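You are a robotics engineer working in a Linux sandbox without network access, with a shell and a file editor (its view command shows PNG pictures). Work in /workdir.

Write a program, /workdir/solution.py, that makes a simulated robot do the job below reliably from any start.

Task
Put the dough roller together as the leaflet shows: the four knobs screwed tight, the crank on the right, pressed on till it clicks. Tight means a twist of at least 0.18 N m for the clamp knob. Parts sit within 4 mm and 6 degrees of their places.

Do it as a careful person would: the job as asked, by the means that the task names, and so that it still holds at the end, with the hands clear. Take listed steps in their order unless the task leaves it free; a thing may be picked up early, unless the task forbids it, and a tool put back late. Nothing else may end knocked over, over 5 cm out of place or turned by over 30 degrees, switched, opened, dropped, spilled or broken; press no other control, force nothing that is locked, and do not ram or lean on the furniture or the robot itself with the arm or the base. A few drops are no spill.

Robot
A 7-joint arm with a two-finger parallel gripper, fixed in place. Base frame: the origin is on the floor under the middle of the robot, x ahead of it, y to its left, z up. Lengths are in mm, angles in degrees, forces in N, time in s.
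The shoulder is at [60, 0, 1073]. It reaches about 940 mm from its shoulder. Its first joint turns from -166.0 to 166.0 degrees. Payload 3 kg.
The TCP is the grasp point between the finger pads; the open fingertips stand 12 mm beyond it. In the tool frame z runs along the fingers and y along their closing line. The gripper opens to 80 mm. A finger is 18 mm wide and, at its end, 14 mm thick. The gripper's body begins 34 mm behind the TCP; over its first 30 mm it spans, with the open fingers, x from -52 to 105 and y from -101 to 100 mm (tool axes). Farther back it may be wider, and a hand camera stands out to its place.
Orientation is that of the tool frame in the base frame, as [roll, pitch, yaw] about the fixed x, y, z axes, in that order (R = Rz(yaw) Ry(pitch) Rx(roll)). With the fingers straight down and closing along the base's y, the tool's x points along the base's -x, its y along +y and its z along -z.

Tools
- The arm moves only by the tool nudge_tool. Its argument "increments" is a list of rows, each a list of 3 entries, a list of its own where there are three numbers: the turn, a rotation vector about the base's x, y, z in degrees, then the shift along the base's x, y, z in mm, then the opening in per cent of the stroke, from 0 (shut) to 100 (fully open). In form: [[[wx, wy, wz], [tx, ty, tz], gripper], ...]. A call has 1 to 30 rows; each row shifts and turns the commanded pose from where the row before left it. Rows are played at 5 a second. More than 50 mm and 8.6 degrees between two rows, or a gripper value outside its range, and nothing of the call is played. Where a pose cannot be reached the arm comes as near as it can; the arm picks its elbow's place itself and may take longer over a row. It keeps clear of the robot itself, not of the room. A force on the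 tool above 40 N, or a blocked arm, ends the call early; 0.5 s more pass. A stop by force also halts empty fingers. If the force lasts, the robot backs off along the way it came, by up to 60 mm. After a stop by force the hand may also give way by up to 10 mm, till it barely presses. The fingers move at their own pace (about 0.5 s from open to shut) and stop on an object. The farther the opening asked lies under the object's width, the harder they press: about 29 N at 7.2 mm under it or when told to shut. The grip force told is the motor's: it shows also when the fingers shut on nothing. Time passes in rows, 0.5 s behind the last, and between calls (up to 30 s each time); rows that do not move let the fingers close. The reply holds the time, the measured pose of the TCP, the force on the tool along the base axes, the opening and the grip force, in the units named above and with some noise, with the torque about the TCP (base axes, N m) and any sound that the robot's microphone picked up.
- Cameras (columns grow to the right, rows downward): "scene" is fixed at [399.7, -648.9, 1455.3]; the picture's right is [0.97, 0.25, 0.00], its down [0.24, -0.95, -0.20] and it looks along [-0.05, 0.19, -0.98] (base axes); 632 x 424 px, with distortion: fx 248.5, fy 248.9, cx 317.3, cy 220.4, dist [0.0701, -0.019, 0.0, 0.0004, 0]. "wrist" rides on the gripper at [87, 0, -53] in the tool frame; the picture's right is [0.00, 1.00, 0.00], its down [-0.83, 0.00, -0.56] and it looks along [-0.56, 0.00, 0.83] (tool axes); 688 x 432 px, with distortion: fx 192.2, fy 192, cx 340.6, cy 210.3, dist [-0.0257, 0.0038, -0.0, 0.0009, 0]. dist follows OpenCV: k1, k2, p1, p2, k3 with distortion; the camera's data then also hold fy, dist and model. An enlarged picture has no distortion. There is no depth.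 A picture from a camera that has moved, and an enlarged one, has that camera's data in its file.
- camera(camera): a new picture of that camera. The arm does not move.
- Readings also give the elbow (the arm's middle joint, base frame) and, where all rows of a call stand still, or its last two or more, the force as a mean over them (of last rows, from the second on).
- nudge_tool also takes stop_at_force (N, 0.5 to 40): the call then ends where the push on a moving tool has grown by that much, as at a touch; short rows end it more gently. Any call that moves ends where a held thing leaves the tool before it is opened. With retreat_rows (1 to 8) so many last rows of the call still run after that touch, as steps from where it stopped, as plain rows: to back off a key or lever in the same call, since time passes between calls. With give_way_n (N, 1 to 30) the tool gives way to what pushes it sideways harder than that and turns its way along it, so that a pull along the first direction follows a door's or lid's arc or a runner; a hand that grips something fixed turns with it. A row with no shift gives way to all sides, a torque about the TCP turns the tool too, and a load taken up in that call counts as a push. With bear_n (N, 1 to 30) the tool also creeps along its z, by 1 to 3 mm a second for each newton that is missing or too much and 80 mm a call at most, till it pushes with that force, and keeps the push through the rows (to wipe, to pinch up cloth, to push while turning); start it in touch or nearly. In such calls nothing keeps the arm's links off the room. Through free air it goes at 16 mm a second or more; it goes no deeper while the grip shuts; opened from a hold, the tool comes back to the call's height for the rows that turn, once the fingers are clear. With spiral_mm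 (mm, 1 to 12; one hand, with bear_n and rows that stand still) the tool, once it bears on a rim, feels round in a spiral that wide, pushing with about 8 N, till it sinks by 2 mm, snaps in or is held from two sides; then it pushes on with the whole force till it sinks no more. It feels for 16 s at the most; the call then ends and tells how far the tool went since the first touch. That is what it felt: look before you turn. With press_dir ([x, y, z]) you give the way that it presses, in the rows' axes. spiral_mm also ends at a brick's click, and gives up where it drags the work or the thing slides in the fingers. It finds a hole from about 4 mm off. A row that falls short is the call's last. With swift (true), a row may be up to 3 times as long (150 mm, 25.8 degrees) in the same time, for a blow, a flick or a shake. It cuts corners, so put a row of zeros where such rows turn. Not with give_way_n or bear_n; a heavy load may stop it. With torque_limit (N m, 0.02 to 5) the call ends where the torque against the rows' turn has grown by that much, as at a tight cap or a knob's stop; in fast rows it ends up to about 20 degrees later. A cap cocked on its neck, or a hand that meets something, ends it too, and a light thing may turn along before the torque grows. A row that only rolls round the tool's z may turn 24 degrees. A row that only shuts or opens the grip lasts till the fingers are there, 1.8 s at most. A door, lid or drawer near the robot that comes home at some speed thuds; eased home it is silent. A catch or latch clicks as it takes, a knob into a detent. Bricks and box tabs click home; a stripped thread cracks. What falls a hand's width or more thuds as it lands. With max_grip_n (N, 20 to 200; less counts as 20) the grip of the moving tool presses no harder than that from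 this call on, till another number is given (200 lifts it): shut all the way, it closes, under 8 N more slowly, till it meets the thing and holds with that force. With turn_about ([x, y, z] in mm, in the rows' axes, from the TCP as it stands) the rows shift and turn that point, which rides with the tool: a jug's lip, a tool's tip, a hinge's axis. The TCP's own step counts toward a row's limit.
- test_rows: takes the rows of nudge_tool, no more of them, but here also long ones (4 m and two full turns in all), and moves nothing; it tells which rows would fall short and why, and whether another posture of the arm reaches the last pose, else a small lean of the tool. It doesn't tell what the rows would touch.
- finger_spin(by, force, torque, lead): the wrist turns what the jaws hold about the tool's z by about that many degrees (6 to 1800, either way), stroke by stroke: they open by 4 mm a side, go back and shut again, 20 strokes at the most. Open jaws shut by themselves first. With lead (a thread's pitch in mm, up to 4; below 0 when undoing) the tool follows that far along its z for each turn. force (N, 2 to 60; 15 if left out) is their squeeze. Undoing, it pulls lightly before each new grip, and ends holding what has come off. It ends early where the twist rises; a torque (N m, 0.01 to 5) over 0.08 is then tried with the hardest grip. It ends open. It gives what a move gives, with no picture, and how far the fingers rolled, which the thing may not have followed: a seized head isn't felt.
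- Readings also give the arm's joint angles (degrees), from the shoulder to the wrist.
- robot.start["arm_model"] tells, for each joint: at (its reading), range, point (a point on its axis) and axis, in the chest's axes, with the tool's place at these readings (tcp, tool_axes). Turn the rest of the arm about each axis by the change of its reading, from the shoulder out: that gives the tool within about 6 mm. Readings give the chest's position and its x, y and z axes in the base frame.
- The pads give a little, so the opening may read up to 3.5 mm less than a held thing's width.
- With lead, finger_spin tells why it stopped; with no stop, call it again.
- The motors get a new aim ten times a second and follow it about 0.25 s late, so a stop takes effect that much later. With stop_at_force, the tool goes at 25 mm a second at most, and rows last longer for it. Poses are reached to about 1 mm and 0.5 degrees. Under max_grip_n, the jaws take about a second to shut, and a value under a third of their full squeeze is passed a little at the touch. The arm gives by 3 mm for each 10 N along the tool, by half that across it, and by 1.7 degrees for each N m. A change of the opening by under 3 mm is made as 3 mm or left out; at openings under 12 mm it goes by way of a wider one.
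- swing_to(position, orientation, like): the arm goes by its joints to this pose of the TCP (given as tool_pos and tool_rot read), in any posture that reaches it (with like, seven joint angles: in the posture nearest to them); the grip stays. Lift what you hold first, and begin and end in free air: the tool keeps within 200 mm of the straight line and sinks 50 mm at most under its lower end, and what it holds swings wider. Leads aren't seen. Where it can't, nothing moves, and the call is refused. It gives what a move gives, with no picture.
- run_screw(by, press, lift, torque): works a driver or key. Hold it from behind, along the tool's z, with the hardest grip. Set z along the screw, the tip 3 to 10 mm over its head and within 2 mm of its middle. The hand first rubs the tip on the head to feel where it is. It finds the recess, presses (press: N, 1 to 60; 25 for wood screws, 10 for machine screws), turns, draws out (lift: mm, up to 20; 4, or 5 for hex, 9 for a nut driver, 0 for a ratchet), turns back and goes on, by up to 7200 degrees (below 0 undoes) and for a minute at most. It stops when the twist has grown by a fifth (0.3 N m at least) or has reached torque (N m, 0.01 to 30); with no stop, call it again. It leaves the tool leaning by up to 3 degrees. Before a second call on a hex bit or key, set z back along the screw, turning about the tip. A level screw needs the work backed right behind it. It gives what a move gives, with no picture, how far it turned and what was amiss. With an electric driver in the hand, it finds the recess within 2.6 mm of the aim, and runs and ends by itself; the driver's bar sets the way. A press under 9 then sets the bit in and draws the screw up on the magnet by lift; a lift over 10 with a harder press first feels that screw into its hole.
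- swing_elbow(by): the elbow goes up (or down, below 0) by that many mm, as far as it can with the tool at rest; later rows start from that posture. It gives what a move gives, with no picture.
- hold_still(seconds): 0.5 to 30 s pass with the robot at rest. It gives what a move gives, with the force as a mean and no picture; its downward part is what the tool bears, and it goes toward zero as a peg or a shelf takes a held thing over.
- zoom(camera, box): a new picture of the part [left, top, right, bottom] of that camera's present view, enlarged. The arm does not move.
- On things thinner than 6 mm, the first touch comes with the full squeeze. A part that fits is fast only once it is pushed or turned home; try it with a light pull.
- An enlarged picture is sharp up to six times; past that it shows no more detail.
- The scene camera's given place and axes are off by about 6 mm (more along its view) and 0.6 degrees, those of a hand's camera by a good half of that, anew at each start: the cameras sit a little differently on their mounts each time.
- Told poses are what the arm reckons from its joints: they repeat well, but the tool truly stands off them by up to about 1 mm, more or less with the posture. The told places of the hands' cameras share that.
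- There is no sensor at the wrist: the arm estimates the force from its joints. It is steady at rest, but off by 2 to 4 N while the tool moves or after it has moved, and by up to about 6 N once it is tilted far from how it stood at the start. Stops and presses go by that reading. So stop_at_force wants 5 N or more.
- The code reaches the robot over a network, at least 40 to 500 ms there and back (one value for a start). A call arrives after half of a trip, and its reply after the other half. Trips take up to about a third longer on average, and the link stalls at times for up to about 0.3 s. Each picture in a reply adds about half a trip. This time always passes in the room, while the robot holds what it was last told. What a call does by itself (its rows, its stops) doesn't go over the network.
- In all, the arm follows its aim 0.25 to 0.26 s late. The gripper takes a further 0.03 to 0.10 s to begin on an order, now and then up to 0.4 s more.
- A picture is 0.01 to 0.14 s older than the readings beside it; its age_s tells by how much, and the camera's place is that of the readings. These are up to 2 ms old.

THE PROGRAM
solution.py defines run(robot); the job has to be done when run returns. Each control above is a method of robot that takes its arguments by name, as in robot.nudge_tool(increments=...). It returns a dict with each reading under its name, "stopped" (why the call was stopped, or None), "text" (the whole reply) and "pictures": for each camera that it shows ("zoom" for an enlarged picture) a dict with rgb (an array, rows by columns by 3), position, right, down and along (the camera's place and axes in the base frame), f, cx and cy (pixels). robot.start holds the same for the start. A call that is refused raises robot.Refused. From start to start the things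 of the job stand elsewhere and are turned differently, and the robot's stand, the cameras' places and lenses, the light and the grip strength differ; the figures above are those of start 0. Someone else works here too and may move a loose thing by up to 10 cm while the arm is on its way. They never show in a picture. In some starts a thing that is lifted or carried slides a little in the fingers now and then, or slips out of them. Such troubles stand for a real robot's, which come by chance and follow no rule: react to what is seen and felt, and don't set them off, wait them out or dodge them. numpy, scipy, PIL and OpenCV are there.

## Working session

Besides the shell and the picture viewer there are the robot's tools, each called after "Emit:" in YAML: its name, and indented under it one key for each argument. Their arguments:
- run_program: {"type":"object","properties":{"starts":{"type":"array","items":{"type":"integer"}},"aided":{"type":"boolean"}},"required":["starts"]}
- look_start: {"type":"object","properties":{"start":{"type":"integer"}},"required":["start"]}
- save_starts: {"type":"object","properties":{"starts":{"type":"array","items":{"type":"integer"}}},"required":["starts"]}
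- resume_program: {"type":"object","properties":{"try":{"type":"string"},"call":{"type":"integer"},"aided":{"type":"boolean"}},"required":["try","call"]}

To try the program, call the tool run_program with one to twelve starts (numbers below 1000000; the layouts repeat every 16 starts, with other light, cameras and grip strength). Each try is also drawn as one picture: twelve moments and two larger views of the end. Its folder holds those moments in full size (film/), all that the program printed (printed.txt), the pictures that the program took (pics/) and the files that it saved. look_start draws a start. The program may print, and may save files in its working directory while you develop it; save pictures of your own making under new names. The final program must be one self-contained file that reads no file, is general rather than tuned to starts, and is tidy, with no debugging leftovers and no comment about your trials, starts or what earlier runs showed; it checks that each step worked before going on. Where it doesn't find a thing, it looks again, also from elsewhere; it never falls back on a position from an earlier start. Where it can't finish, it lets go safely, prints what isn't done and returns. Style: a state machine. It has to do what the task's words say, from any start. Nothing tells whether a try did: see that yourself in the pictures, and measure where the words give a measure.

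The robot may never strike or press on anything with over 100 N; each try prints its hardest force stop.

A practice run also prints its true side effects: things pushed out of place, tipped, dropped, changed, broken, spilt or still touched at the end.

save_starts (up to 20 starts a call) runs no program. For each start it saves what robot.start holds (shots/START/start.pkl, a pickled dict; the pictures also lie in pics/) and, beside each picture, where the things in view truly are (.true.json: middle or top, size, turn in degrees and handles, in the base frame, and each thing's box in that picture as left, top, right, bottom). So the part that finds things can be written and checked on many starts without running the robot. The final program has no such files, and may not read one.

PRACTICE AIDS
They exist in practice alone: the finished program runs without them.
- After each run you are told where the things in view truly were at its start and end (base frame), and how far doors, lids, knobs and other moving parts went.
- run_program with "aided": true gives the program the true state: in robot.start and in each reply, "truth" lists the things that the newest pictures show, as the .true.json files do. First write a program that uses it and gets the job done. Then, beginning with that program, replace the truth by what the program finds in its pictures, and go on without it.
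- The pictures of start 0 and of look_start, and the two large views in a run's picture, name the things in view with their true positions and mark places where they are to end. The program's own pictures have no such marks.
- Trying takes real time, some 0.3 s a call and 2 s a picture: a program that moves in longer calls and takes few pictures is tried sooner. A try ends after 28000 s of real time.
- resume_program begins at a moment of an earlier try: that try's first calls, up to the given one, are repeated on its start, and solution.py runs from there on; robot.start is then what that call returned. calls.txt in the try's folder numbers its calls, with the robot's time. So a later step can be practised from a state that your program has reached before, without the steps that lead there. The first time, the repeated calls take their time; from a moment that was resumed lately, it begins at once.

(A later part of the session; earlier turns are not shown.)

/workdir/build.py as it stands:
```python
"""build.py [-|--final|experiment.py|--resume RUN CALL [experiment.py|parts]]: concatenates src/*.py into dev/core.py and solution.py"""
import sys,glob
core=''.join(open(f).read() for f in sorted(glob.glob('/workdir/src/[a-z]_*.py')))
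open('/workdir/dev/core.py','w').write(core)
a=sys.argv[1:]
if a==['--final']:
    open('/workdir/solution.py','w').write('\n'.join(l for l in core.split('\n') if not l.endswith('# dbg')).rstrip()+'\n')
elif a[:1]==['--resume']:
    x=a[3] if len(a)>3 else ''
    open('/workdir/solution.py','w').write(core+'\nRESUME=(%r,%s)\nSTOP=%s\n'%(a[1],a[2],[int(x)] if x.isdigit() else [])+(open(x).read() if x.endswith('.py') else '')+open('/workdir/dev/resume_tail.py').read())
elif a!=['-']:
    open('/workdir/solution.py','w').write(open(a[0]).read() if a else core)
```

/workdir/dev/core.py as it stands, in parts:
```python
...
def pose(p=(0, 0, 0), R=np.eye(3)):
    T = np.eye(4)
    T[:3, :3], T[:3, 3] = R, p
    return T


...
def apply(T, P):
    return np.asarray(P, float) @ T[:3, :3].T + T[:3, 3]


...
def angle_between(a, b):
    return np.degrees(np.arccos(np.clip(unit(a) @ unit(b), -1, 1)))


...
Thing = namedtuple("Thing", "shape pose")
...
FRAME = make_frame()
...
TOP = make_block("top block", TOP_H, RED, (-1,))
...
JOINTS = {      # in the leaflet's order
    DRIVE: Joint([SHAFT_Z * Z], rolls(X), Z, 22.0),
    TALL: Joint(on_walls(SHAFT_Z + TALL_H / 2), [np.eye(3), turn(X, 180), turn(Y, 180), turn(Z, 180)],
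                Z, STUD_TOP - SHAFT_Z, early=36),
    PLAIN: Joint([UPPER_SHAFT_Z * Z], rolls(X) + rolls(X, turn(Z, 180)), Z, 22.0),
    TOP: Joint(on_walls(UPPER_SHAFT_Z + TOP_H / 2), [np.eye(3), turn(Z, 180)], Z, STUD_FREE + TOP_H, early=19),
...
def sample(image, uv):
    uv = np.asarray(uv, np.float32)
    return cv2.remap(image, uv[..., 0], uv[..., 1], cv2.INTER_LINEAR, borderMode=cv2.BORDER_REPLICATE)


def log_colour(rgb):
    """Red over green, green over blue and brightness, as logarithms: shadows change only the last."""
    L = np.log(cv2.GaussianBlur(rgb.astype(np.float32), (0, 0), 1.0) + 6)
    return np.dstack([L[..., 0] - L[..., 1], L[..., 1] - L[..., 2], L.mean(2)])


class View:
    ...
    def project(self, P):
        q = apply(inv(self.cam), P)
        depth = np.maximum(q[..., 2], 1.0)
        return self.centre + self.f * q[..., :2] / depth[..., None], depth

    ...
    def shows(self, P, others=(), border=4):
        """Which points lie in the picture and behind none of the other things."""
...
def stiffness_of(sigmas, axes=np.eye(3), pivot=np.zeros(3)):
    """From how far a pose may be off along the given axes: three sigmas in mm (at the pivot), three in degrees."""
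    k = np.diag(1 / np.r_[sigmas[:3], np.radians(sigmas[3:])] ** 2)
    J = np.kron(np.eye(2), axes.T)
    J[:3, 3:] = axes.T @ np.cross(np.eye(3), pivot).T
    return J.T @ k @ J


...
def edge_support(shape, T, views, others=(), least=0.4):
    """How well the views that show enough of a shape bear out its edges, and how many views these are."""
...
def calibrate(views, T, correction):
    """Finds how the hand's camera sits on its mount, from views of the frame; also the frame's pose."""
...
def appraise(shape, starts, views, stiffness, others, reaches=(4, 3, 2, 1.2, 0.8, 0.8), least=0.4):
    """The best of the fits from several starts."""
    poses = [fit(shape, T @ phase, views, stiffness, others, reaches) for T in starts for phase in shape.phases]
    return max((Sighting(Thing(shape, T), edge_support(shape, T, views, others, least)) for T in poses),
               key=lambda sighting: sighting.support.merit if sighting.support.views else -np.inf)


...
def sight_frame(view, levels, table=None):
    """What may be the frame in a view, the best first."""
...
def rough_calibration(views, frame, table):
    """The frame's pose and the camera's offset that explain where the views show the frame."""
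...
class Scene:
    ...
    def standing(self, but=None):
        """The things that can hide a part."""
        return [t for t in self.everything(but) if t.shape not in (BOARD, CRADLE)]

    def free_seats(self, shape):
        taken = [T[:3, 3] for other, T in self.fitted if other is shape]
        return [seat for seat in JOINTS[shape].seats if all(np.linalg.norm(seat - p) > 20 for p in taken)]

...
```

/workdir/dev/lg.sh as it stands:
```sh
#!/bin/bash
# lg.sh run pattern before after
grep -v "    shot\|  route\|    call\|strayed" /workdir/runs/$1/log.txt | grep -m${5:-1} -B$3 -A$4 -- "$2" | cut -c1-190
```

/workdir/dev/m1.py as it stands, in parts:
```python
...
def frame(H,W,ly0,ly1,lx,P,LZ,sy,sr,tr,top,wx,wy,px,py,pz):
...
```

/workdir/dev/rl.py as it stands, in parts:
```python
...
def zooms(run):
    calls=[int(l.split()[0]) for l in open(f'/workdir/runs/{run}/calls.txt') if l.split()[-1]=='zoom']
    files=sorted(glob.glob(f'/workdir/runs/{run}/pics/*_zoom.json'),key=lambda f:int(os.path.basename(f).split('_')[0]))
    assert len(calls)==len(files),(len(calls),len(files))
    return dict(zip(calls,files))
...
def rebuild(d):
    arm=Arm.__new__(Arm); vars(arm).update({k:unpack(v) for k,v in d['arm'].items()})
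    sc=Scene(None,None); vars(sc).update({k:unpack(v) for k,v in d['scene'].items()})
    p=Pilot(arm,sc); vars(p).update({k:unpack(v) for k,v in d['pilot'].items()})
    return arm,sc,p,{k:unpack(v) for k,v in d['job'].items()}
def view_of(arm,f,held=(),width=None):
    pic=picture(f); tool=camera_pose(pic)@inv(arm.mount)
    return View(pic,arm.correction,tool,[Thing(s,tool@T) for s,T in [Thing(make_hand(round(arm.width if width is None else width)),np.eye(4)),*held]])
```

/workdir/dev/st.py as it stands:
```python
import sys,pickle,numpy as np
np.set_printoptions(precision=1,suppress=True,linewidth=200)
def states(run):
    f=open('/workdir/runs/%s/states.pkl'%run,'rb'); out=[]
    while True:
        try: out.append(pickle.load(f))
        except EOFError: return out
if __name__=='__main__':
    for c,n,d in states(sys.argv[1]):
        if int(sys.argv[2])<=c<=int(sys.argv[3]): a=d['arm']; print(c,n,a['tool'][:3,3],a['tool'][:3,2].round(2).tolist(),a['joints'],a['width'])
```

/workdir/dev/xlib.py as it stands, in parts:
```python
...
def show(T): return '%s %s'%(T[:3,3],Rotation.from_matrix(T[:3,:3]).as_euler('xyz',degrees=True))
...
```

```bash
cd /workdir; grep "calibrated\|large\|^frame" runs/046_start53/log.txt runs/046_start49/log.txt | cut -c1-220; dev/lg.sh 046_start53 "no place" 26 3
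```

```text
runs/046_start53/log.txt:frame [622.7 -26.6 737.8 | -0.0 -0.0 -96.5] s0.82/m499/n1 err(2.7 3.4 -2.2)
runs/046_start53/log.txt:  large leaflet [902.9 -83.2 737.8 | 0.0 -0.0 -89.6] s0.61/m156/n1 err(6.9 5.4 -2.2)
runs/046_start53/log.txt:calibrated [620.3 -30.1 740.8 | 0.0 0.0 -96.6] [-4.6 -1.5 -4.6 | 0.0 0.1 0.2] s0.86/m2878/n5 err(0.3 -0.1 0.8)
runs/046_start53/log.txt:  large board [610.0 -360.3 740.3 | 0.0 0.0 -90.2] s0.85/m327/n3 err(0.0 -0.3 0.3)
runs/046_start49/log.txt:frame [150.7 427.4 749.3 | -0.0 -0.0 -18.6] s0.89/m599/n1 err(-2.3 -2.6 9.3)
runs/046_start49/log.txt:  large leaflet [37.7 747.6 749.3 | 0.0 -0.0 -2.2] s0.83/m379/n1 err(-2.2 -9.5 9.3)
runs/046_start49/log.txt:calibrated [152.3 430.7 735.6 | 0.0 0.0 -18.7] [-1.5 -2.0 13.9 | 0.0 0.0 0.0] s0.66/m1479/n5 err(-0.7 0.7 -4.4)
runs/046_start49/log.txt:  large board [413.7 451.0 735.1 | -0.0 0.0 4.0] s0.85/m418/n3 err(0.7 -0.0 -4.9)
STATE carry 358.30 cpu 62 wall 431
  in hand s0.82/m185/n1 s0.82/m185/n1 moved (0.74 -0.16 0.33 0.02 -0.66 0.03) w 39.40 err(-0.8 0.2 0.7)
  insertion [0.0 0.0 116.5 | 0.0 0.0 0.0] 0 [620.3 -31.4 860.2 | 180.0 -0.7 83.5]
  frame s0.83/m117/n1 (-0.05 -0.01 -0.13) err(0.2 -0.2 0.8) (0.83 0.51 0.58)
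STATE align 364.50 cpu 63 wall 440
  in hand s0.83/m192/n1 s0.83/m193/n1 moved (0.03 -0.03 0.89 0.00 0.17 0.06) w 39.40 err(-0.0 1.2 0.6)
STATE lay_in 370.20 cpu 63 wall 446
  down 0.08 (0.10 0.80 -0.60) None
STATE release 375.60 cpu 63 wall 453
STATE check 379.90 cpu 63 wall 457
  frame s0.91/m849/n2 (0.19 -0.02 0.05) err(0.4 -0.2 0.8) (0.91 0.60 0.59)
  examined plain roller s0.79/m536/n2 (0.43 -0.21 0.20) 1.05 err(0.1 0.4 0.5)
STATE next_step 386.40 cpu 64 wall 463
STATE choose 386.40 cpu 64 wall 463
  seen top block [556.2 -296.3 758.2 | 0.3 0.7 98.1] s0.95/m318/n2 0.98 err(0.2 -0.3 0.2)
  seen top block [618.3 -267.0 758.4 | 0.0 -0.2 4.0] s0.93/m305/n2 0.95 err(0.3 -0.0 0.4)
  seen knob [509.0 -350.4 758.2 | -0.2 -0.3 2.8] s0.86/m109/n2 0.95 err(-0.0 -0.4 0.2)
  seen knob [573.2 -386.5 758.1 | 0.3 -0.8 0.6] s0.83/m72/n2 0.93 err(0.2 -0.5 0.1)
  grasp [0.0 0.0 9.0 | 180.0 0.0 90.0] 16 36
STATE pick 396.70 cpu 67 wall 474
  last look s0.99/m162/n1 (0.41 0.22) err(0.3 -0.0 0.4) (-27.70 31.50 2.20 112.00 -1.60 36.30 61.20)
  gripped (0.17 0.41 -0.47) 16.00 of 16
STATE lift 415.80 cpu 68 wall 488
STATE carry 419.00 cpu 68 wall 493
  in hand s0.32/m-33/n1 s0.75/m66/n1 moved (2.32 0.27 -6.79 -0.18 7.80 0.08) w 16.00 err(0.8 -0.5 -0.5)
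STATE put_down 419.00 cpu 68 wall 494
SETBACK there is no place to put the top block down
STATE recover 419.00 cpu 70 wall 495
STATE carry 424.10 cpu 70 wall 501
  in hand s0.95/m113/n1 s0.95/m113/n1 moved (0.43 -0.34 -1.40 -0.10 -1.72 0.14) w 16.00 err(-0.0 -0.1 0.4)
```

```bash
cd /workdir; grep "examined\|SETBACK\|spun" runs/046_start49/log.txt | cut -c1-130 | head -60; grep "  frame" runs/046_start49/log.txt | cut -c1-100 | head -30
```

```text
  examined drive roller s0.61/m298/n2 (0.23 -0.07 0.54) 1.86 err(0.2 -0.3 -4.6)
  examined tall block s0.64/m112/n2 (-0.40 0.16 4.39) 1.75 err(-0.6 0.1 -0.5)
  examined tall block s0.74/m196/n2 (0.95 1.39 3.63) 0.86 err(-0.3 0.3 -1.2)
SETBACK the fingers met something at the plain roller
  examined plain roller s0.78/m518/n2 (0.28 -1.92 2.43) 0.45 err(-1.3 0.3 -2.4)
  examined top block s0.83/m231/n2 (-0.52 -1.72 3.51) 1.83 err(0.5 0.9 -1.3)
  examined top block s0.74/m189/n2 (1.87 -0.00 18.26) 2.19 err(-0.4 -0.3 -0.6)
SETBACK the top block isn't home
  examined top block s0.77/m192/n2 (-0.43 1.03 5.28) 1.41 err(-1.0 -0.2 0.4)
SETBACK the top block isn't home
  examined top block s0.80/m153/n2 (0.09 0.84 0.14) 0.66 err(-0.1 -0.9 -4.7)
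  spun 1100.00 (1.26 1.61 4.26) None
  spun 702.00 (1.56 0.91 1.56) the twist at the wrist rose to the torque asked for
  spun 2.00 (-0.14 -0.49 1.46) the twist at the wrist rose to the torque asked for
  examined knob s0.77/m82/n2 (0.06 0.55 5.08) 0.46 err(-0.8 0.3 0.2)
SETBACK the knob isn't home
  spun 31.00 (-0.04 -0.45 5.46) the twist at the wrist rose to the torque asked for
  spun 11.00 (-0.14 -0.15 5.46) the twist at the wrist rose to the torque asked for
  examined knob s0.77/m84/n2 (-0.11 0.35 5.04) 0.71 err(-0.6 -0.1 0.2)
SETBACK the knob isn't home
  spun 36.00 (0.19 0.48 5.36) the twist at the wrist rose to the torque asked for
  spun 1.00 (-0.21 0.28 5.36) the twist at the wrist rose to the torque asked for
SETBACK the frame isn't where it was
  examined knob s0.77/m81/n2 (2.76 -0.02 4.95) 0.20 err(-0.4 0.0 0.1)
SETBACK the knob isn't home
  spun 39.00 (0.16 -0.25 5.06) the twist at the wrist rose to the torque asked for
  spun 1.00 (0.36 -0.25 5.26) the twist at the wrist rose to the torque asked for
  examined knob s0.76/m81/n2 (2.45 -0.87 4.95) 0.61 err(-0.1 -0.3 0.1)
SETBACK the knob sits badly
  spun 1030.00 (1.69 -0.40 3.26) None
  spun 779.00 (2.79 -1.20 1.76) the twist at the wrist rose to the torque asked for
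  spun 1.00 (0.29 0.20 1.86) the twist at the wrist rose to the torque asked for
  examined knob s0.75/m78/n2 (-0.11 0.09 4.73) 0.76 err(-0.1 -0.3 -0.1)
SETBACK the knob sits badly
  spun 1120.00 (-0.93 1.74 3.76) None
  spun 686.00 (-1.03 -1.16 1.36) the twist at the wrist rose to the torque asked for
  spun 2.00 (-0.53 0.14 0.96) the twist at the wrist rose to the torque asked for
  examined knob s0.80/m91/n2 (-0.86 0.60 5.10) 0.81 err(-0.4 -0.4 0.2)
SETBACK the knob sits badly
  spun 900.00 (0.06 -0.53 3.06) None
  spun 529.00 (0.16 -0.23 0.96) the twist at the wrist rose to the torque asked for
  spun 90.00 (0.16 -1.63 1.26) None
  spun 220.00 (4.56 -3.03 1.36) the force on the tool passed its limit at 40 N (the readings are from after the stop); the command
  spun 21.00 (-0.44 0.17 1.36) the twist at the wrist rose to the torque asked for
  spun 2.00 (-0.34 0.07 1.36) the twist at the wrist rose to the torque asked for
  examined knob s0.70/m65/n2 (0.71 -0.36 5.27) 0.31 err(-0.4 0.1 0.4)
SETBACK the knob sits badly
SETBACK the knob doesn't come free
SETBACK the knob doesn't come free
SETBACK the knob doesn't come free
SETBACK the knob doesn't come free
SETBACK the knob doesn't come free
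SETBACK the knob doesn't come free
  frame s0.76/m74/n1 (1.33 -0.44 -0.05) err(0.6 0.3 -4.4) (0.76 0.33 0.75)
  frame s0.56/m274/n2 (-2.12 -0.49 -0.03) err(-1.5 -0.2 -4.4) (0.41 0.56 0.41)
  frame s0.89/m462/n1 (0.77 -0.64 0.13) err(-0.8 -0.8 -4.4) (0.89 0.50 0.89)
  frame s0.70/m284/n2 (-0.13 0.55 -0.02) err(-0.9 -0.3 -4.4) (0.70 0.64 0.48)
  frame s0.86/m366/n1 (-0.21 -0.38 -0.12) err(-1.1 -0.7 -4.4) (0.86 0.54 0.54)
  frame s0.55/m181/n2 (-1.86 0.28 -0.03) err(-3.0 -0.4 -4.4) (0.55 0.56 0.38)
  frame s0.83/m65/n1 (1.09 0.74 0.14) err(-1.9 0.4 -4.4) (0.83 0.55 0.43)
  frame s0.62/m300/n2 (-0.12 1.86 -0.01) err(-2.0 2.2 -4.4) (0.62 0.47 0.49)
  frame s0.92/m415/n1 (1.69 -0.69 -0.04) err(-0.3 1.5 -4.4) (0.92 0.58 0.89)
  frame s0.58/m201/n2 (1.13 0.54 -0.04) err(0.8 2.1 -4.4) (0.58 0.38 0.49)
  frame s0.80/m154/n1 (-1.77 -2.56 0.14) err(-0.9 -0.5 -4.4) (0.80 0.29 0.48)
  frame s0.72/m268/n2 (-2.61 2.03 -0.11) err(-3.5 1.5 -4.4) (0.63 0.72 0.47)
  frame s0.52/m99/n2 (3.27 -1.73 0.04) err(-0.3 -0.2 -4.4) (0.48 0.39 0.52)
  frame s0.81/m434/n2 (-0.53 -0.21 -0.06) err(-0.8 -0.4 -4.4) (0.81 0.61 0.61)
  frame s0.72/m159/n1 (-0.76 -0.29 -0.09) err(-1.6 -0.7 -4.4) (0.72 0.71 0.49)
  frame s0.91/m213/n1 (0.51 0.46 -0.12) err(-1.1 -0.2 -4.4) (0.91 0.69 0.60)
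  frame s0.82/m250/n2 (0.46 -0.26 0.02) err(-0.6 -0.5 -4.4) (0.82 0.63 0.61)
  frame s0.50/m43/n2 (0.28 0.10 -0.02) err(-0.3 -0.4 -4.4) (0.50 0.32 0.39)
  frame s0.92/m832/n2 (0.00 0.92 -0.07) err(-0.6 0.4 -4.4) (0.92 0.65 0.68)
  frame s0.85/m461/n2 (-2.37 0.55 0.05) err(-3.0 1.0 -4.4) (0.77 0.85 0.66)
  frame s0.57/m86/n2 (0.75 -0.81 0.70) err(-2.2 0.2 -4.4) (0.57 0.38 0.57)
  frame s0.92/m130/n1 (0.79 0.15 -0.58) err(-1.4 0.3 -4.4) (0.92 0.50 0.53)
  frame s0.78/m182/n2 (1.03 -0.63 0.07) err(0.6 -0.3 -4.4) (0.78 0.54 0.82)
  frame s0.79/m159/n1 (0.12 -1.98 -0.12) err(0.7 -2.3 -4.4) (0.79 0.52 0.55)
  frame s0.61/m209/n2 (-0.52 0.67 0.32) err(0.2 -0.6 -4.4) (0.61 0.59 0.46)
  frame s0.93/m338/n1 (-0.16 0.80 -0.05) err(0.1 0.2 -4.4) (0.93 0.67 0.70)
  frame s0.92/m331/n1 (-0.48 0.46 -0.28) err(-0.4 0.7 -4.4) (0.92 0.74 0.72)
```

```bash
cd /workdir; python3 dev/st.py 046_start53 215 245 | cut -c1-60; cat dev/t_plan.py; cat dev/xlib.py | head -40; ls runs/046_start49/pics | wc -l; ls -d runs/*/pics | head; ls shots | head -30
```

```text
215 align [620.3 -31.2 947.7] [-0.0, 0.01, -1.0] [ -4.5  11.
219 lay_in [620.2 -31.5 892.2] [0.0, 0.01, -1.0] [ -4.2  17.
222 release [620.6 -31.7 861.2] [0.0, 0.01, -1.0] [ -4.   20
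225 check [620.8 -31.8 927.6] [-0.0, 0.01, -1.0] [ -3.4  13.
231 next_step [678.5 -93.3 981.2] [-0.28, 0.31, -0.91] [-18.
231 choose [678.5 -93.3 981.2] [-0.28, 0.31, -0.91] [-18.3  
238 pick [ 614.6 -254.1  908.4] [0.09, -0.25, -0.97] [-26.2 
from t_det import *
import os,core
def fake_arm(D):
    a=Arm.__new__(Arm); st=D['start']; m=st['arm_model']
    a.shoulder=np.add(st['chest position'],m['point'][0]); a.limits=np.array(m['range']); a.take(st)
    a.mount=inv(a.tool)@camera_pose(st['pictures']['wrist']); a.opening=80; return a
def scene_of(k):
    f=f'/workdir/dev/scene{k}.pkl'; D,F,V,ref=setup(k); sc=Scene(F,ref); S={s.name:s for s in (*JOINTS,BOARD,CRADLE,LEAFLET)}
    if not os.path.exists(f):
        T=things(D)
        for x in T:
            P=true_pose(x) if x['name'] in SH else None
            if P is not None and SH[x['name']] in JOINTS and not any(t.shape is SH[x['name']] and np.linalg.norm(t.pose[:3,3]-P[:3,3])<15 for t in sc.loose): sc.loose.append(Thing(SH[x['name']],P))
        x=[x for x in T if x['name']=='parts board'][0]; sc.around[BOARD]=Thing(BOARD,true_pose(x))
        x=[x for x in T if x['name']=='leaflet'][0]; sc.around[LEAFLET]=Thing(LEAFLET,pose((*x['centre'][:2],740),turn(Z,x['yaw'])))
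        sc.note_cradle(); keep=list(sc.loose)
        views=[v for e,v in V if e['tag'] in('near','survey')]
        clues=[Clues(v,740,ref,sc.standing()) for v in views]
        for shape in JOINTS:
            if sc.missing(shape): sc.accept([s for c in clues for s in sc.discover(shape,c,views)],clues)
        pickle.dump(([(t.shape.name,t.pose) for t in sc.loose],[(t.shape.name,t.pose) for t in sc.around.values()]),open(f,'wb'))
    L,A=pickle.load(open(f,'rb')); sc.loose=[Thing(S[n],T) for n,T in L]; sc.around={S[n]:Thing(S[n],T) for n,T in A}; sc.around[LEAFLET]=Thing(LEAFLET,sc.around[LEAFLET].pose@pose((0,-82,0)))
    return fake_arm(D),sc
if __name__=='__main__':
  for k in map(int,sys.argv[1:]):
    arm,sc=scene_of(k); P=Planner(arm,sc); out=[]; t00=time.time()
    for shape in JOINTS:
        while sc.free_seats(shape):
            L=[t for t in sc.loose if t.shape is shape]
            if not L: out.append('MISSING '+shape.name); sc.fitted.append((shape,pose(sc.free_seats(shape)[0],JOINTS[shape].turns[0]))); continue
            t0=time.time(); c,g=P.grasp(L[0],P.insertion); dt=time.time()-t0
            if g is None:
                c,g=P.grasp(L[0],P.easing)
                if g:
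                    sc.forget(L[0]); held=Thing(shape,inv(g.grip.tool)); c2,T=P.resting(held,g.grip.width); out.append('(down %.1f w%d l%.0f, %.1f)'%(c,g.grip.width,angle_between((L[0].pose@g.grip.tool)[:3,2],-Z),c2))
                    L=[Thing(shape,T@held.pose)]; sc.loose.append(L[0]); c,g=P.grasp(L[0],P.insertion); dt=time.time()-t0
            if g is None:
                out.append('NONE %s %.0fs'%(shape.name,dt)); sc.forget(L[0]); sc.fitted.append((shape,pose(sc.free_seats(shape)[0],JOINTS[shape].turns[0]))); continue
            held=Thing(shape,inv(g.grip.tool)); ci,ins=P.insertion(held,g.grip.width)
            l1=angle_between((L[0].pose@g.grip.tool)[:3,2],-Z); l2=angle_between(P.tool_for(ins.seat,held,0)[:3,2],-Z)
            out.append('%s%.1f w%d l%.0f/%.0f%s%s'%(shape.name[:2],c,g.grip.width,l1,l2,' e%d'%(ins.depth-JOINTS[shape].stop) if ins.depth>JOINTS[shape].stop else '',' %.0fs'%dt if dt>2.5 else ''))
            sc.forget(L[0]); sc.fitted.append((shape,ins.seat))
    print(k%16,'%.0fs'%(time.time()-t00),' | '.join(out),flush=True)
import sys,pickle,time
sys.path.insert(0,'/workdir/dev')
from core import *
np.set_printoptions(precision=2,suppress=True,linewidth=160)
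def truth(reply,name):
    t=reply['truth']
    if isinstance(t,dict): t=t.get('things',t)
    return [x for x in t if x['name']==name]
def show(T): return '%s %s'%(T[:3,3],Rotation.from_matrix(T[:3,:3]).as_euler('xyz',degrees=True))
def overlay(view,items,name=None,scale=1):
    im=cv2.resize(view.rgb[...,::-1].copy(),None,fx=scale,fy=scale,interpolation=cv2.INTER_CUBIC)
    for shape,T in items:
        e=Edges(view,shape,T,[(s,U) for s,U in items if U is not T])
        for uv in e.uv:
            cv2.circle(im,tuple(np.round(((uv+0.5)*scale-0.5)*16).astype(int)),12,(0,255,0),-1,cv2.LINE_AA,4)
    if name: cv2.imwrite(name,im)
    return im
def view_pose(target,yaw,tilt,dist,off=-0.2):
    R=pointing_down(yaw,tilt)
    d=unit([off,0,1.])
    return pose(np.array(target)-R@d*dist-R@np.array([87,0,-53.]),R)
def go(arm,T,tag=''):
    q,c=arm.posture(T)
    t=arm.reply['t']; w=time.time()
    arm.swing(T,q)
    d=difference(T,arm.tool)
    print('swing',tag,'dt %.1f real %.1f'%(arm.reply['t']-t,time.time()-w),'err',d[:3],np.degrees(d[3:]),'q',arm.joints,'want',q)
def say(arm,tag):
    r=arm.reply
    print(tag,'t',r['t'],'p',arm.tool[:3,3],'F',r['contact_force'],'M',r['wrist_torque'],'w',r['gripper_width'],r['grip_force'],'stopped',r['stopped'])
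    extra=[l for l in r['text'].split('\n') if not any(l.startswith(k) for k in ('t:','tool_pos','tool_rot','contact_force','wrist_torque','gripper_width','grip_force','joint angles','elbow','chest','truth'))]
    extra=[l for l in extra if not l.startswith(('joints allow','mean force'))]
    if extra: print('   ',' | '.join(extra)[:300])
def frame_points(F):
    return apply(F,[(x,y,z) for x in(-110,110) for y in(-70,70) for z in (0,20)]+[(x,y,144) for x in(-88,88) for y in(-27,27)])
def calib(arm,F):
    az=arm.azimuth(F[:3,3]); views=[]
    for yaw,tilt,dist in ((0,0,290),(85,10,260),(-85,10,260),(0,-25,260)):
        go(arm,view_pose(F[:3,3]+50*Z,az+yaw,tilt,dist))
        views.append(arm.look(frame_points(F)))
266
runs/001_start0/pics
runs/046_start49/pics
runs/046_start50/pics
runs/046_start53/pics
runs/046_start54/pics
0
1
10
11
12
13
14
15
2
3
4
5
6
7
8
9
```

```bash
cd /workdir; cat > dev/x6.py <<'EOF'
def experiment(job):
    arm, scene = job.arm, job.scene
    arm.aim, arm.opening = arm.tool, arm.width
    seat = min(JOINTS[TOP].seats, key=lambda p: np.linalg.norm(apply(scene.frame, p)[:2] - (630, 57)))
    scene.fitted.append(Thing(TOP, pose(seat)))
    scene.loose = [t for t in scene.loose if t.shape is not TOP]
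    plain = job.next_step
    def next_step():
        return plain() if scene.free_seats(TOP) else None
    job.next_step = job.find_frame = next_step
    job.run()
EOF
python3 build.py --resume 046_start53 231 dev/x6.py
cat > dev/t_cal2.py <<'EOF'
"""offline calibration from a run's pictures"""
from rl import *
def data(run):
    S=states(run); Zs=zooms(run)
    i=[k for k,s in enumerate(S) if s[1]=='survey'][-1]
    arm,sc,p,j=rebuild(S[i][2]); calls=[c for c in Zs if S[i][0]<c<=S[i+1][0]]
    V=[view_of(arm,Zs[c]) for c in calls]
    far=[v for v in V if abs(angle_between(v.tool[:3,2],-Z)-10)<1.5]; near=V[[id(v) for v in V].index(id(far[-1]))+1:]
    return arm,sc,far,near
if __name__=='__main__':
  for run in sys.argv[1:]:
    arm,sc,far,near=data(run); print(run,len(far),len(near),show(sc.frame))
    for v in near:
        for t,s in sight_frame(v,sc.frame[2,3]+np.array([-12,0,12]),sc.table)[:1]: print('   ',show(t.pose),'%.2f'%s.share)
    F,C=rough_calibration(near,sc.frame,sc.table); print('  rough',show(F),C[:3,3])
    for k in range(3):
        t=time.time(); F,C=calibrate(near+far,F,C); print('  cal',show(F),show(C),'%.2f'%edge_support(FRAME,F,near).share,'%.1fs'%(time.time()-t))
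EOF
cd dev; python3 t_cal2.py 046_start49 046_start53
```

```text
046_start49 5 5 [150.7 427.4 749.3] [ -0.   -0.  -18.6]
    [154.7 428.9 749.4] [  0.   -0.  -18.7] 0.93
    [178.6 419.3 740.6] [ -0.   -0.  -18.8] 0.46
    [149.3 422.8 745.3] [  0.   -0.  -18.7] 0.90
    [133.4 437.4 745.6] [ -0.   -0.  -18.8] 0.53
    [149.8 432.1 749.7] [ -0.    0.  -18.7] 0.92
  rough [154.4 431.8 724.1] [ -0.   -0.  -18.7] [-2.8 -5.4 26. ]
  cal [152.3 430.7 735.6] [  0.    0.  -18.7] [-1.5 -2.  13.9] [0. 0. 0.] 0.66 0.3s
  cal [152.2 430.5 740. ] [  0.    0.  -18.7] [-1.6 -0.7  9.8] [-0.   0.1  0. ] 0.89 0.3s
  cal [152.2 430.5 740. ] [  0.    0.  -18.7] [-1.6 -0.7  9.8] [-0.   0.1  0. ] 0.89 0.3s
046_start53 5 5 [622.7 -26.6 737.8] [ -0.   -0.  -96.5]
    [616.7 -26.6 736.9] [  0.   -0.  -96.3] 0.89
    [613.5 -38.5 733.1] [ -0.   -0.  -96.5] 0.47
    [625.5 -26.4 739.7] [  0.   -0.  -96.3] 0.84
    [624.  -34.7 739.2] [ -0.   -0.  -96.6] 0.84
    [622.4 -36.3 729.8] [ -0.    0.  -96.2] 0.60
  rough [620.3 -33.5 729.7] [ -0.   -0.  -96.4] [-4.8 -6.1  3.2]
  cal [620.3 -30.1 740.8] [  0.    0.  -96.6] [-4.6 -1.5 -4.6] [0.  0.1 0.2] 0.86 0.4s
  cal [620.3 -30.1 740.8] [  0.    0.  -96.6] [-4.6 -1.5 -4.6] [0.  0.1 0.2] 0.86 0.4s
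  cal [620.3 -30.1 740.8] [  0.    0.  -96.6] [-4.6 -1.5 -4.6] [0.  0.1 0.2] 0.86 0.3s
```

Emit:
resume_program:
  try: "045_start53"
  call: 268
  aided: true

```text
start 53: the program ran to its end; ended at 1081 s after 392 calls; force stops 0; side effects: none; picture: runs/047_start53/film.png
truly, at the start (base frame, mm): roller frame middle [620.0, -30.0, 812.0], turned -97.0 degrees; drive roller middle [595.0, 193.0, 768.0], turned -82.0 degrees; plain roller middle [574.0, 271.0, 768.0], turned -82.0 degrees; tall bearing block middle [697.0, -266.0, 769.0], turned -95.0 degrees; top bearing block middle [556.0, -296.0, 758.0], turned -82.0 degrees; tall bearing block middle [658.0, -377.0, 769.0], turned 33.0 degrees; top bearing block middle [618.0, -267.0, 758.0], turned -176.0 degrees; clamp knob middle [509.0, -350.0, 758.0], turned 3.0 degrees; clamp knob middle [515.0, -440.0, 758.0], turned -90.0 degrees; clamp knob middle [573.0, -386.0, 758.0], turned -90.0 degrees; clamp knob middle [625.0, -454.0, 758.0], turned 33.0 degrees; crank middle [720.0, -443.0, 756.0], turned -121.0 degrees; parts board middle [610.0, -360.0, 751.0], turned -90.0 degrees
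truly, at the end (base frame, mm): roller frame middle [620.0, -30.0, 812.0], turned -97.0 degrees; drive roller middle [619.0, -40.0, 815.0], turned 173.0 degrees; plain roller middle [620.0, -31.0, 857.0], turned 174.0 degrees; tall bearing block middle [630.0, 57.0, 836.0], turned 83.0 degrees; top bearing block middle [630.0, 57.0, 867.0], turned -97.0 degrees; tall bearing block middle [610.0, -117.0, 836.0], turned 83.0 degrees; top bearing block middle [611.0, -118.0, 872.0], turned -97.0 degrees; clamp knob middle [509.0, -350.0, 758.0], turned 2.0 degrees; clamp knob middle [515.0, -440.0, 758.0], turned -90.0 degrees; clamp knob middle [573.0, -386.0, 758.0], turned -90.0 degrees; clamp knob middle [625.0, -454.0, 758.0], turned 33.0 degrees; crank middle [720.0, -443.0, 756.0], turned -121.0 degrees; leaflet middle [978.0, -88.0, 873.0], turned -90.0 degrees; roller cradle middle [590.0, 233.0, 747.0], turned -81.0 degrees
Setback: the top block isn't home
Setback: the top block sits badly
Setback: there is no way to take the top block
Setback: there is no way to take the top block
Setback: there is no way to take the top block
Setback: the top block sits badly
Setback: there is no way to take the top block
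Setback: the top block sits badly
Setback: there is no way to take the top block
Setback: there is no way to take the top block
Setback: there is no way to take the top block
Setback: there is no way to take the top block
Setback: there is no way to take the top block
Setback: the top block sits badly
Not done: fitting 1 x top block, fitting 4 x knob, fitting 1 x crank.
cpu 74 wall 1088
```

```bash
cd /workdir; grep -v "  route\|strayed\|seen knob\|seen crank\|feel\|  frame" runs/047_start53/log.txt | awk '/shot/{printf "[%s %s] ",$2,$3; next} /    call/{printf "(c%s) ",$2; next} /STATE/{printf "\n%s: ",$2; next} {sub(/^ +/,""); sub(/ err.*/,""); printf "%s; ",substr($0,1,100)}' | head -42 | cut -c1-420
```

```text
next_step: (c233) 
search: (c233) seen top block [615.8 -243.8 750.3 | -178.9 -1.5 -87.1] s0.79/m353/n3 0.96 ; [1 search] [2 search] [3 search] [4 search] [5 search] 
choose: (c248) seen top block [615.9 -243.6 750.1 | -179.8 -0.7 -87.5] s0.95/m341/n2 0.99 ; [6 near] [7 near] grasp [0.0 0.0 -12.0 | 0.0 0.0 0.0] 76 80.00; 
pick: (c255) last look s0.86/m146/n1 (0.92 0.96)  (-24.80 30.50 1.30 115.10 -2.00 33.90 -114.40); [8 last] gripped (0.59 0.50 0.27) 75.70 of 76; 
lift: FOREARM 23.40 (-24.40 38.70 0.80 113.00 -3.10 27.80 -113.50); (c264) 
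carry: (c266) in hand s0.91/m138/n1 s0.91/m139/n1 moved (-0.64 -0.14 0.08 -0.03 -1.94 0.01) w 75.70; [9 held] 
put_down: (c267) in hand s0.89/m133/n1 s0.89/m133/n1 moved (-0.15 0.01 0.15 -0.06 -0.26 -0.03) w 75.70; 
next_step: (c274) 
choose: (c274) seen top block [567.4 -308.3 758.9 | 179.8 1.1 -31.1] s0.97/m329/n2 0.99; [10 near] [11 near] grasp [0.0 0.0 -6.0 | 0.0 0.0 90.0] 16 28; 
pick: (c282) last look s0.97/m149/n1 (0.37 0.66); [12 last] gripped (-0.15 -0.29 0.26) 16.00 of 16; 
lift: (c291) 
carry: (c293) in hand s0.94/m127/n1 s0.94/m127/n1 moved (-1.20 -0.13 0.23 0.18 -0.44 -0.12) w 16.00; [13 held] 
put_down: (c294) in hand s0.96/m133/n1 s0.96/m133/n1 moved (-0.04 0.01 -0.00 0.13 -0.07 0.06) w 16.00; 
next_step: (c301) 
choose: (c301) seen top block [567.6 -307.5 758.6 | -0.0 -0.4 13.8] s0.93/m274/n2 1.00; [14 near] [15 near] grasp [0.0 0.0 9.0 | 180.0 0.0 90.0] 16 36; 
pick: (c309) last look s0.97/m157/n1 (0.23 0.31); [16 last] gripped (0.14 0.41 0.31) 16.00 of 16; 
lift: (c318) 
carry: (c320) in hand s0.96/m124/n1 s0.96/m124/n1 moved (-0.48 -0.16 -0.05 0.15 -0.50 0.10) w 16.00; [17 held] insertion [88.0 0.0 126.5 | 0.0 0.0 180.0] 18 [609.8 -117.5 875.9 | 179.8 -0.5 173.5]; 
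align: (c325) in hand s0.94/m118/n1 s0.94/m118/n1 moved (0.02 -0.08 -0.00 0.12 0.10 0.08) w 16.00; [18 align] 
slide_on: (c329) entered -3.81 (2.20 0.00 -1.80) None; fed -0.21 (1.60 1.30 -0.70) None; 
release: (c332) 
check: (c335) examined top block s0.93/m238/n2 (-0.59 -0.60 5.32) 0.39; [19 check] [20 check] SETBACK the top block isn't home; 
press: (c341) fed 7.64 (0.50 1.00 1.90) stopped in row 6: the force on the tool changed by as much as was asked; t; 
check: (c372) examined top block s0.89/m236/n2 (-0.32 -0.35 6.04) 0.48; [21 check] [22 check] SETBACK the top block sits badly; 
recover: (c378) 
next_step: (c379) 
choose: (c379) seen top block [609.7 -117.2 873.1 | -179.8 0.6 -97.0] s0.86/m246/n2 1.00; [23 near] [24 near] grasp [1.6 0.0 -6.1 | 0.0 -15.0 0.0] 76 80.00; 
pick: (c385) last look s0.93/m136/n1 (0.37 0.23); [25 last] gripped (-0.34 -0.19 -0.10) 75.70 of 76; 
lift: (c393) 
carry: (c395) in hand s0.94/m133/n1 s0.94/m133/n1 moved (-0.58 -0.13 -0.11 -0.08 0.28 0.05) w 75.70; [26 held] 
put_down: (c396) in hand s0.97/m141/n1 s0.97/m142/n1 moved (0.17 -0.03 -0.09 0.01 0.36 0.06) w 75.70; 
next_step: (c402) 
choose: (c402) seen top block [566.2 -307.6 758.6 | -179.9 0.4 148.9] s0.96/m344/n2 0.94; [27 near] [28 near] SETBACK there is no way to take the top block; 
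recover: (c410) 
next_step: (c411) 
choose: (c411) seen top block [566.2 -307.5 758.7 | -179.9 0.4 148.9] s0.87/m297/n2 0.91; [29 near] [30 near] SETBACK there is no way to take the top block; 
recover: (c419) 
next_step: (c420) 
choose: (c420) seen top block [566.0 -307.6 758.4 | -179.9 -0.1 149.0] s0.90/m313/n2 0.96; [31 near] [32 near] SETBACK there is no way to take the top block; 
recover: (c428) 
next_step: (c429) 
```

```bash
cd /workdir; cat dev/m.py; ls runs/047_start53/pics | grep png | sort -n | head -20 | tr '\n' ' '; python3 dev/m.py 3 480 $(ls runs/047_start53/pics/*zoom.png | sort -t/ -k4 -n | sed -n '10p;14,18p')
```

```text
import sys,cv2,numpy as np,glob
"""m.py cols width files..."""
cols,w=int(sys.argv[1]),int(sys.argv[2])
ims=[cv2.imread(f) for f in sys.argv[3:]]
ims=[cv2.resize(i,(w,int(w*0.63)),interpolation=cv2.INTER_AREA) for i in ims]
for i,f in zip(ims,sys.argv[3:]): cv2.putText(i,f.split('/')[-1][:-4],(4,14),0,0.45,(255,255,0),1)
while len(ims)%cols: ims.append(0*ims[0])
cv2.imwrite('/workdir/pics/m.png',np.vstack([np.hstack(ims[i:i+cols]) for i in range(0,len(ims),cols)]))
306_zoom.png 307_wrist.png 311_zoom.png 314_zoom.png 317_zoom.png 321_zoom.png 324_zoom.png 327_zoom.png 331_zoom.png 337_zoom.png 344_zoom.png 349_zoom.png 356_zoom.png 360_zoom.png 366_zoom.png 373_zoom.png 378_zoom.png 385_zoom.png 389_zoom.png 395_zoom.png 
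```

View /workdir/pics/m.png

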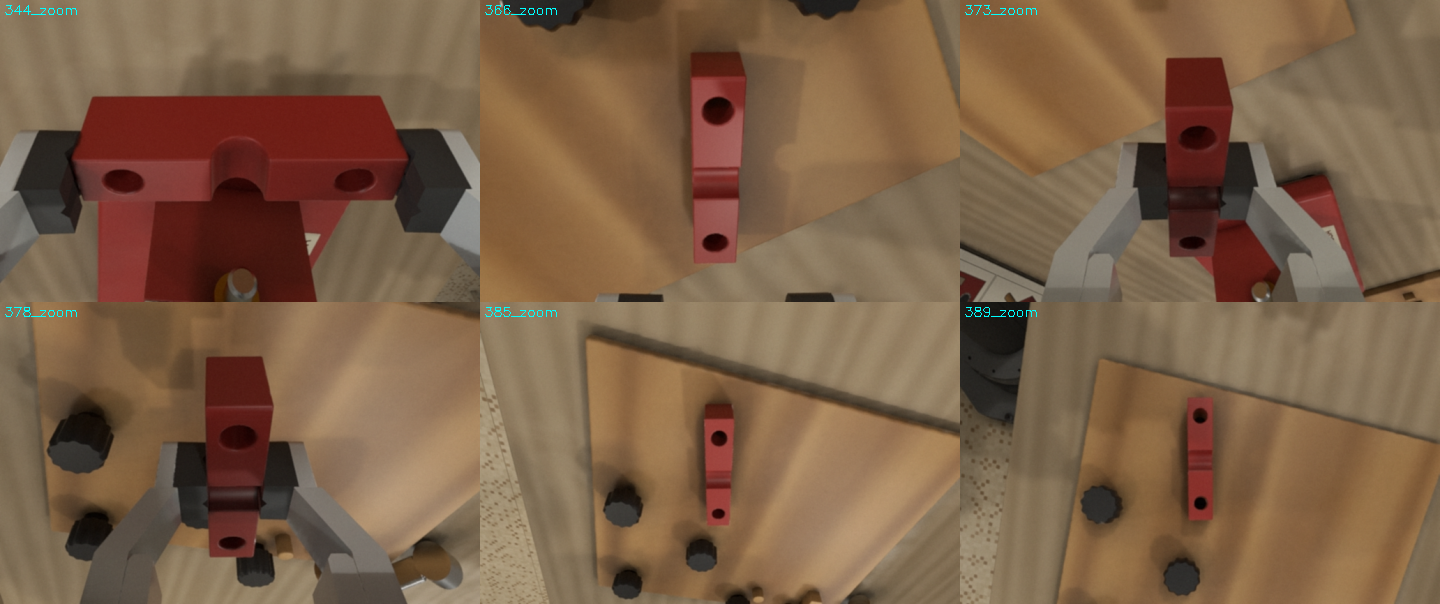

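```bash
cd /workdir; grep -h calibrated runs/0[34]*/log.txt | sed 's/.* s0\./0./; s/\/m.*err/ /' | sort | awk '{printf "%s%s ", $1, ($4+0>1.5||$4+0<-1.5)?"!":""}'; echo; cat > dev/t_groove.py <<'EOF'
from rl import *
def profile(view,T):
    y=np.arange(-19,19.1,1.0)
    P=np.array([[(x,yy,10) for yy in y] for x in (-3,0,3)])
    W=apply(T,P)
    seen=view.shows(W.reshape(-1,3)).mean()
    return sample(log_colour(view.rgb),view.project(W)[0])[...,2].mean(0),seen,angle_between(view.eye-T[:3,3],T[:3,2])
import matplotlib; matplotlib.use('Agg')
EOF
python3 -c "import matplotlib" 2>&1 | tail -1; cat > dev/t_groove.py <<'EOF'
from rl import *
def profile(view,T):
    y=np.arange(-19,19.1,1.0)
    W=apply(T,np.array([[(x,yy,10) for yy in y] for x in (-3,0,3)]))
    return sample(log_colour(view.rgb),view.project(W)[0])[...,2].mean(0),view.shows(W.reshape(-1,3)).mean(),angle_between(view.eye-T[:3,3],T[:3,2])
def cases(run):
    S=states(run); Zs=zooms(run) if not run.startswith('047') else None
    if Zs is None:
        calls=[int(l.split()[0]) for l in open(f'/workdir/runs/{run}/calls.txt') if l.split()[-1]=='zoom' and int(l.split()[0])>268]
        files=sorted(glob.glob(f'/workdir/runs/{run}/pics/*_zoom.json'),key=lambda f:int(os.path.basename(f).split('_')[0]))[1:]
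        assert len(calls)==len(files); Zs={c-268+231:f for c,f in zip(calls,files)}
    for a,b in zip(S,S[1:]):
        if a[1]!='choose': continue
        arm,sc,p,j=rebuild(b[2]); V=[view_of(arm,Zs[c]) for c in Zs if a[0]<c<=b[0]]
        for t in sc.loose:
            if t.shape is TOP and abs(t.pose[2,2])>0.9 and edge_support(*t,V,sc.standing(t),0.7).views==2: yield a[0],t,V,sc
if __name__=='__main__':
  for run in sys.argv[1:]:
    for c,t,V,sc in cases(run):
        T=t.pose if t.pose[2,2]>0 else t.pose@TOP.twins[0]; out=[]
        for v in V:
            pr,seen,ang=profile(v,T); g=np.abs(np.diff(pr)); g2=np.abs(np.diff(pr,2))
            out.append('%2.0f° in %.2f out %.2f | d2 %.2f %.2f'%(ang,g[10:28].sum(),g[:10].sum()+g[28:].sum(),g2[10:27].sum(),g2[:9].sum()+g2[28:].sum()))
        m=[appraise(TOP,[U],V,stiffness_of((5,5,4,6,6,8)),sc.standing(t)).support.merit for U in (T,T@TOP.twins[0])]
        print(run[-2:],c,'merit up-down %4.0f'%(m[0]-m[1]),' || '.join(out))
EOF
cd dev; python3 t_groove.py 047_start53; python3 t_groove.py 046_start53 046_start49 046_start50 046_start54
```

```text
0.66! 0.81 0.83 0.84 0.85 0.85 0.86 0.86 0.87 0.87 0.87 0.88 0.88 0.88 0.89 0.89 0.89 0.89 0.89 0.90 
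ModuleNotFoundError: No module named 'matplotlib'
53 248 merit up-down  -49  8° in 1.79 out 0.08 | d2 1.74 0.12 || 32° in 2.42 out 0.13 | d2 3.31 0.12
53 274 merit up-down  -19 31° in 1.97 out 0.14 | d2 2.32 0.24 || 33° in 2.56 out 0.05 | d2 2.49 0.04
53 301 merit up-down   18 32° in 1.85 out 0.07 | d2 1.68 0.09 ||  8° in 1.70 out 0.08 | d2 1.81 0.07
53 379 merit up-down  -25 32° in 2.49 out 0.10 | d2 2.14 0.12 ||  8° in 1.69 out 0.10 | d2 1.71 0.11
53 402 merit up-down  -49 32° in 2.88 out 0.09 | d2 2.64 0.10 ||  8° in 2.86 out 0.13 | d2 3.33 0.15
53 411 merit up-down  -38  8° in 2.45 out 0.08 | d2 3.00 0.15 || 32° in 1.74 out 0.11 | d2 1.48 0.13
53 420 merit up-down  -32  7° in 2.02 out 0.08 | d2 2.07 0.13 || 33° in 2.14 out 0.10 | d2 2.43 0.13
53 429 merit up-down   15 13° in 2.38 out 0.11 | d2 2.78 0.09 || 32° in 2.25 out 0.09 | d2 2.30 0.09
53 470 merit up-down  -26  8° in 2.09 out 0.12 | d2 2.06 0.12 || 32° in 3.28 out 0.10 | d2 3.42 0.08
53 477 merit up-down   11 32° in 1.45 out 0.06 | d2 1.40 0.08 ||  8° in 1.81 out 0.08 | d2 1.87 0.11
53 551 merit up-down   -7  8° in 1.72 out 0.10 | d2 1.60 0.14 || 33° in 1.48 out 0.06 | d2 1.49 0.09
53 558 merit up-down  -14 12° in 1.64 out 0.09 | d2 1.65 0.10 || 32° in 2.30 out 0.07 | d2 2.10 0.09
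53 565 merit up-down  -33 12° in 2.18 out 0.08 | d2 2.22 0.12 || 33° in 2.72 out 0.15 | d2 3.53 0.11
53 572 merit up-down  -28 32° in 2.72 out 0.16 | d2 3.55 0.15 ||  8° in 2.03 out 0.07 | d2 1.99 0.12
53 578 merit up-down  -38 13° in 1.93 out 0.10 | d2 1.93 0.12 || 33° in 2.25 out 0.07 | d2 1.98 0.06
53 585 merit up-down   12 33° in 1.38 out 0.07 | d2 1.39 0.08 || 12° in 1.54 out 0.06 | d2 1.52 0.07
53 118 merit up-down   59 17° in 0.08 out 0.13 | d2 0.11 0.12 || 40° in 0.07 out 0.06 | d2 0.08 0.05
53 144 merit up-down   51 31° in 0.07 out 0.08 | d2 0.08 0.11 || 45° in 0.06 out 0.07 | d2 0.06 0.08
53 231 merit up-down   56 17° in 0.09 out 0.14 | d2 0.11 0.08 || 37° in 0.10 out 0.13 | d2 0.12 0.07
53 231 merit up-down   45  8° in 0.06 out 0.10 | d2 0.07 0.11 || 32° in 0.05 out 0.09 | d2 0.05 0.11
49 78 merit up-down   50 29° in 0.06 out 0.09 | d2 0.07 0.10 || 42° in 0.05 out 0.07 | d2 0.08 0.06
49 222 merit up-down   41  8° in 0.10 out 0.08 | d2 0.11 0.09 || 33° in 0.07 out 0.08 | d2 0.09 0.08
49 261 merit up-down   48 33° in 0.12 out 0.11 | d2 0.11 0.13 ||  7° in 0.14 out 0.09 | d2 0.07 0.11
50 203 merit up-down   47 16° in 0.04 out 0.03 | d2 0.06 0.03 || 47° in 0.04 out 0.04 | d2 0.04 0.05
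50 203 merit up-down   47  9° in 0.12 out 0.05 | d2 0.11 0.03 || 31° in 0.03 out 0.04 | d2 0.03 0.05
50 250 merit up-down   43 31° in 0.05 out 0.04 | d2 0.04 0.05 || 30° in 0.04 out 0.07 | d2 0.05 0.06
54 122 merit up-down   51 48° in 0.04 out 0.05 | d2 0.04 0.05 || 50° in 0.07 out 0.05 | d2 0.07 0.04
54 122 merit up-down   58 39° in 0.15 out 0.15 | d2 0.09 0.06 || 49° in 0.03 out 0.03 | d2 0.03 0.03
54 201 merit up-down   64 32° in 0.05 out 0.07 | d2 0.06 0.07 || 32° in 0.09 out 0.06 | d2 0.13 0.08
54 201 merit up-down   49 14° in 0.09 out 0.07 | d2 0.10 0.07 || 37° in 0.06 out 0.07 | d2 0.08 0.05
54 258 merit up-down   50  8° in 0.08 out 0.07 | d2 0.12 0.11 || 32° in 0.12 out 0.08 | d2 0.11 0.11
```

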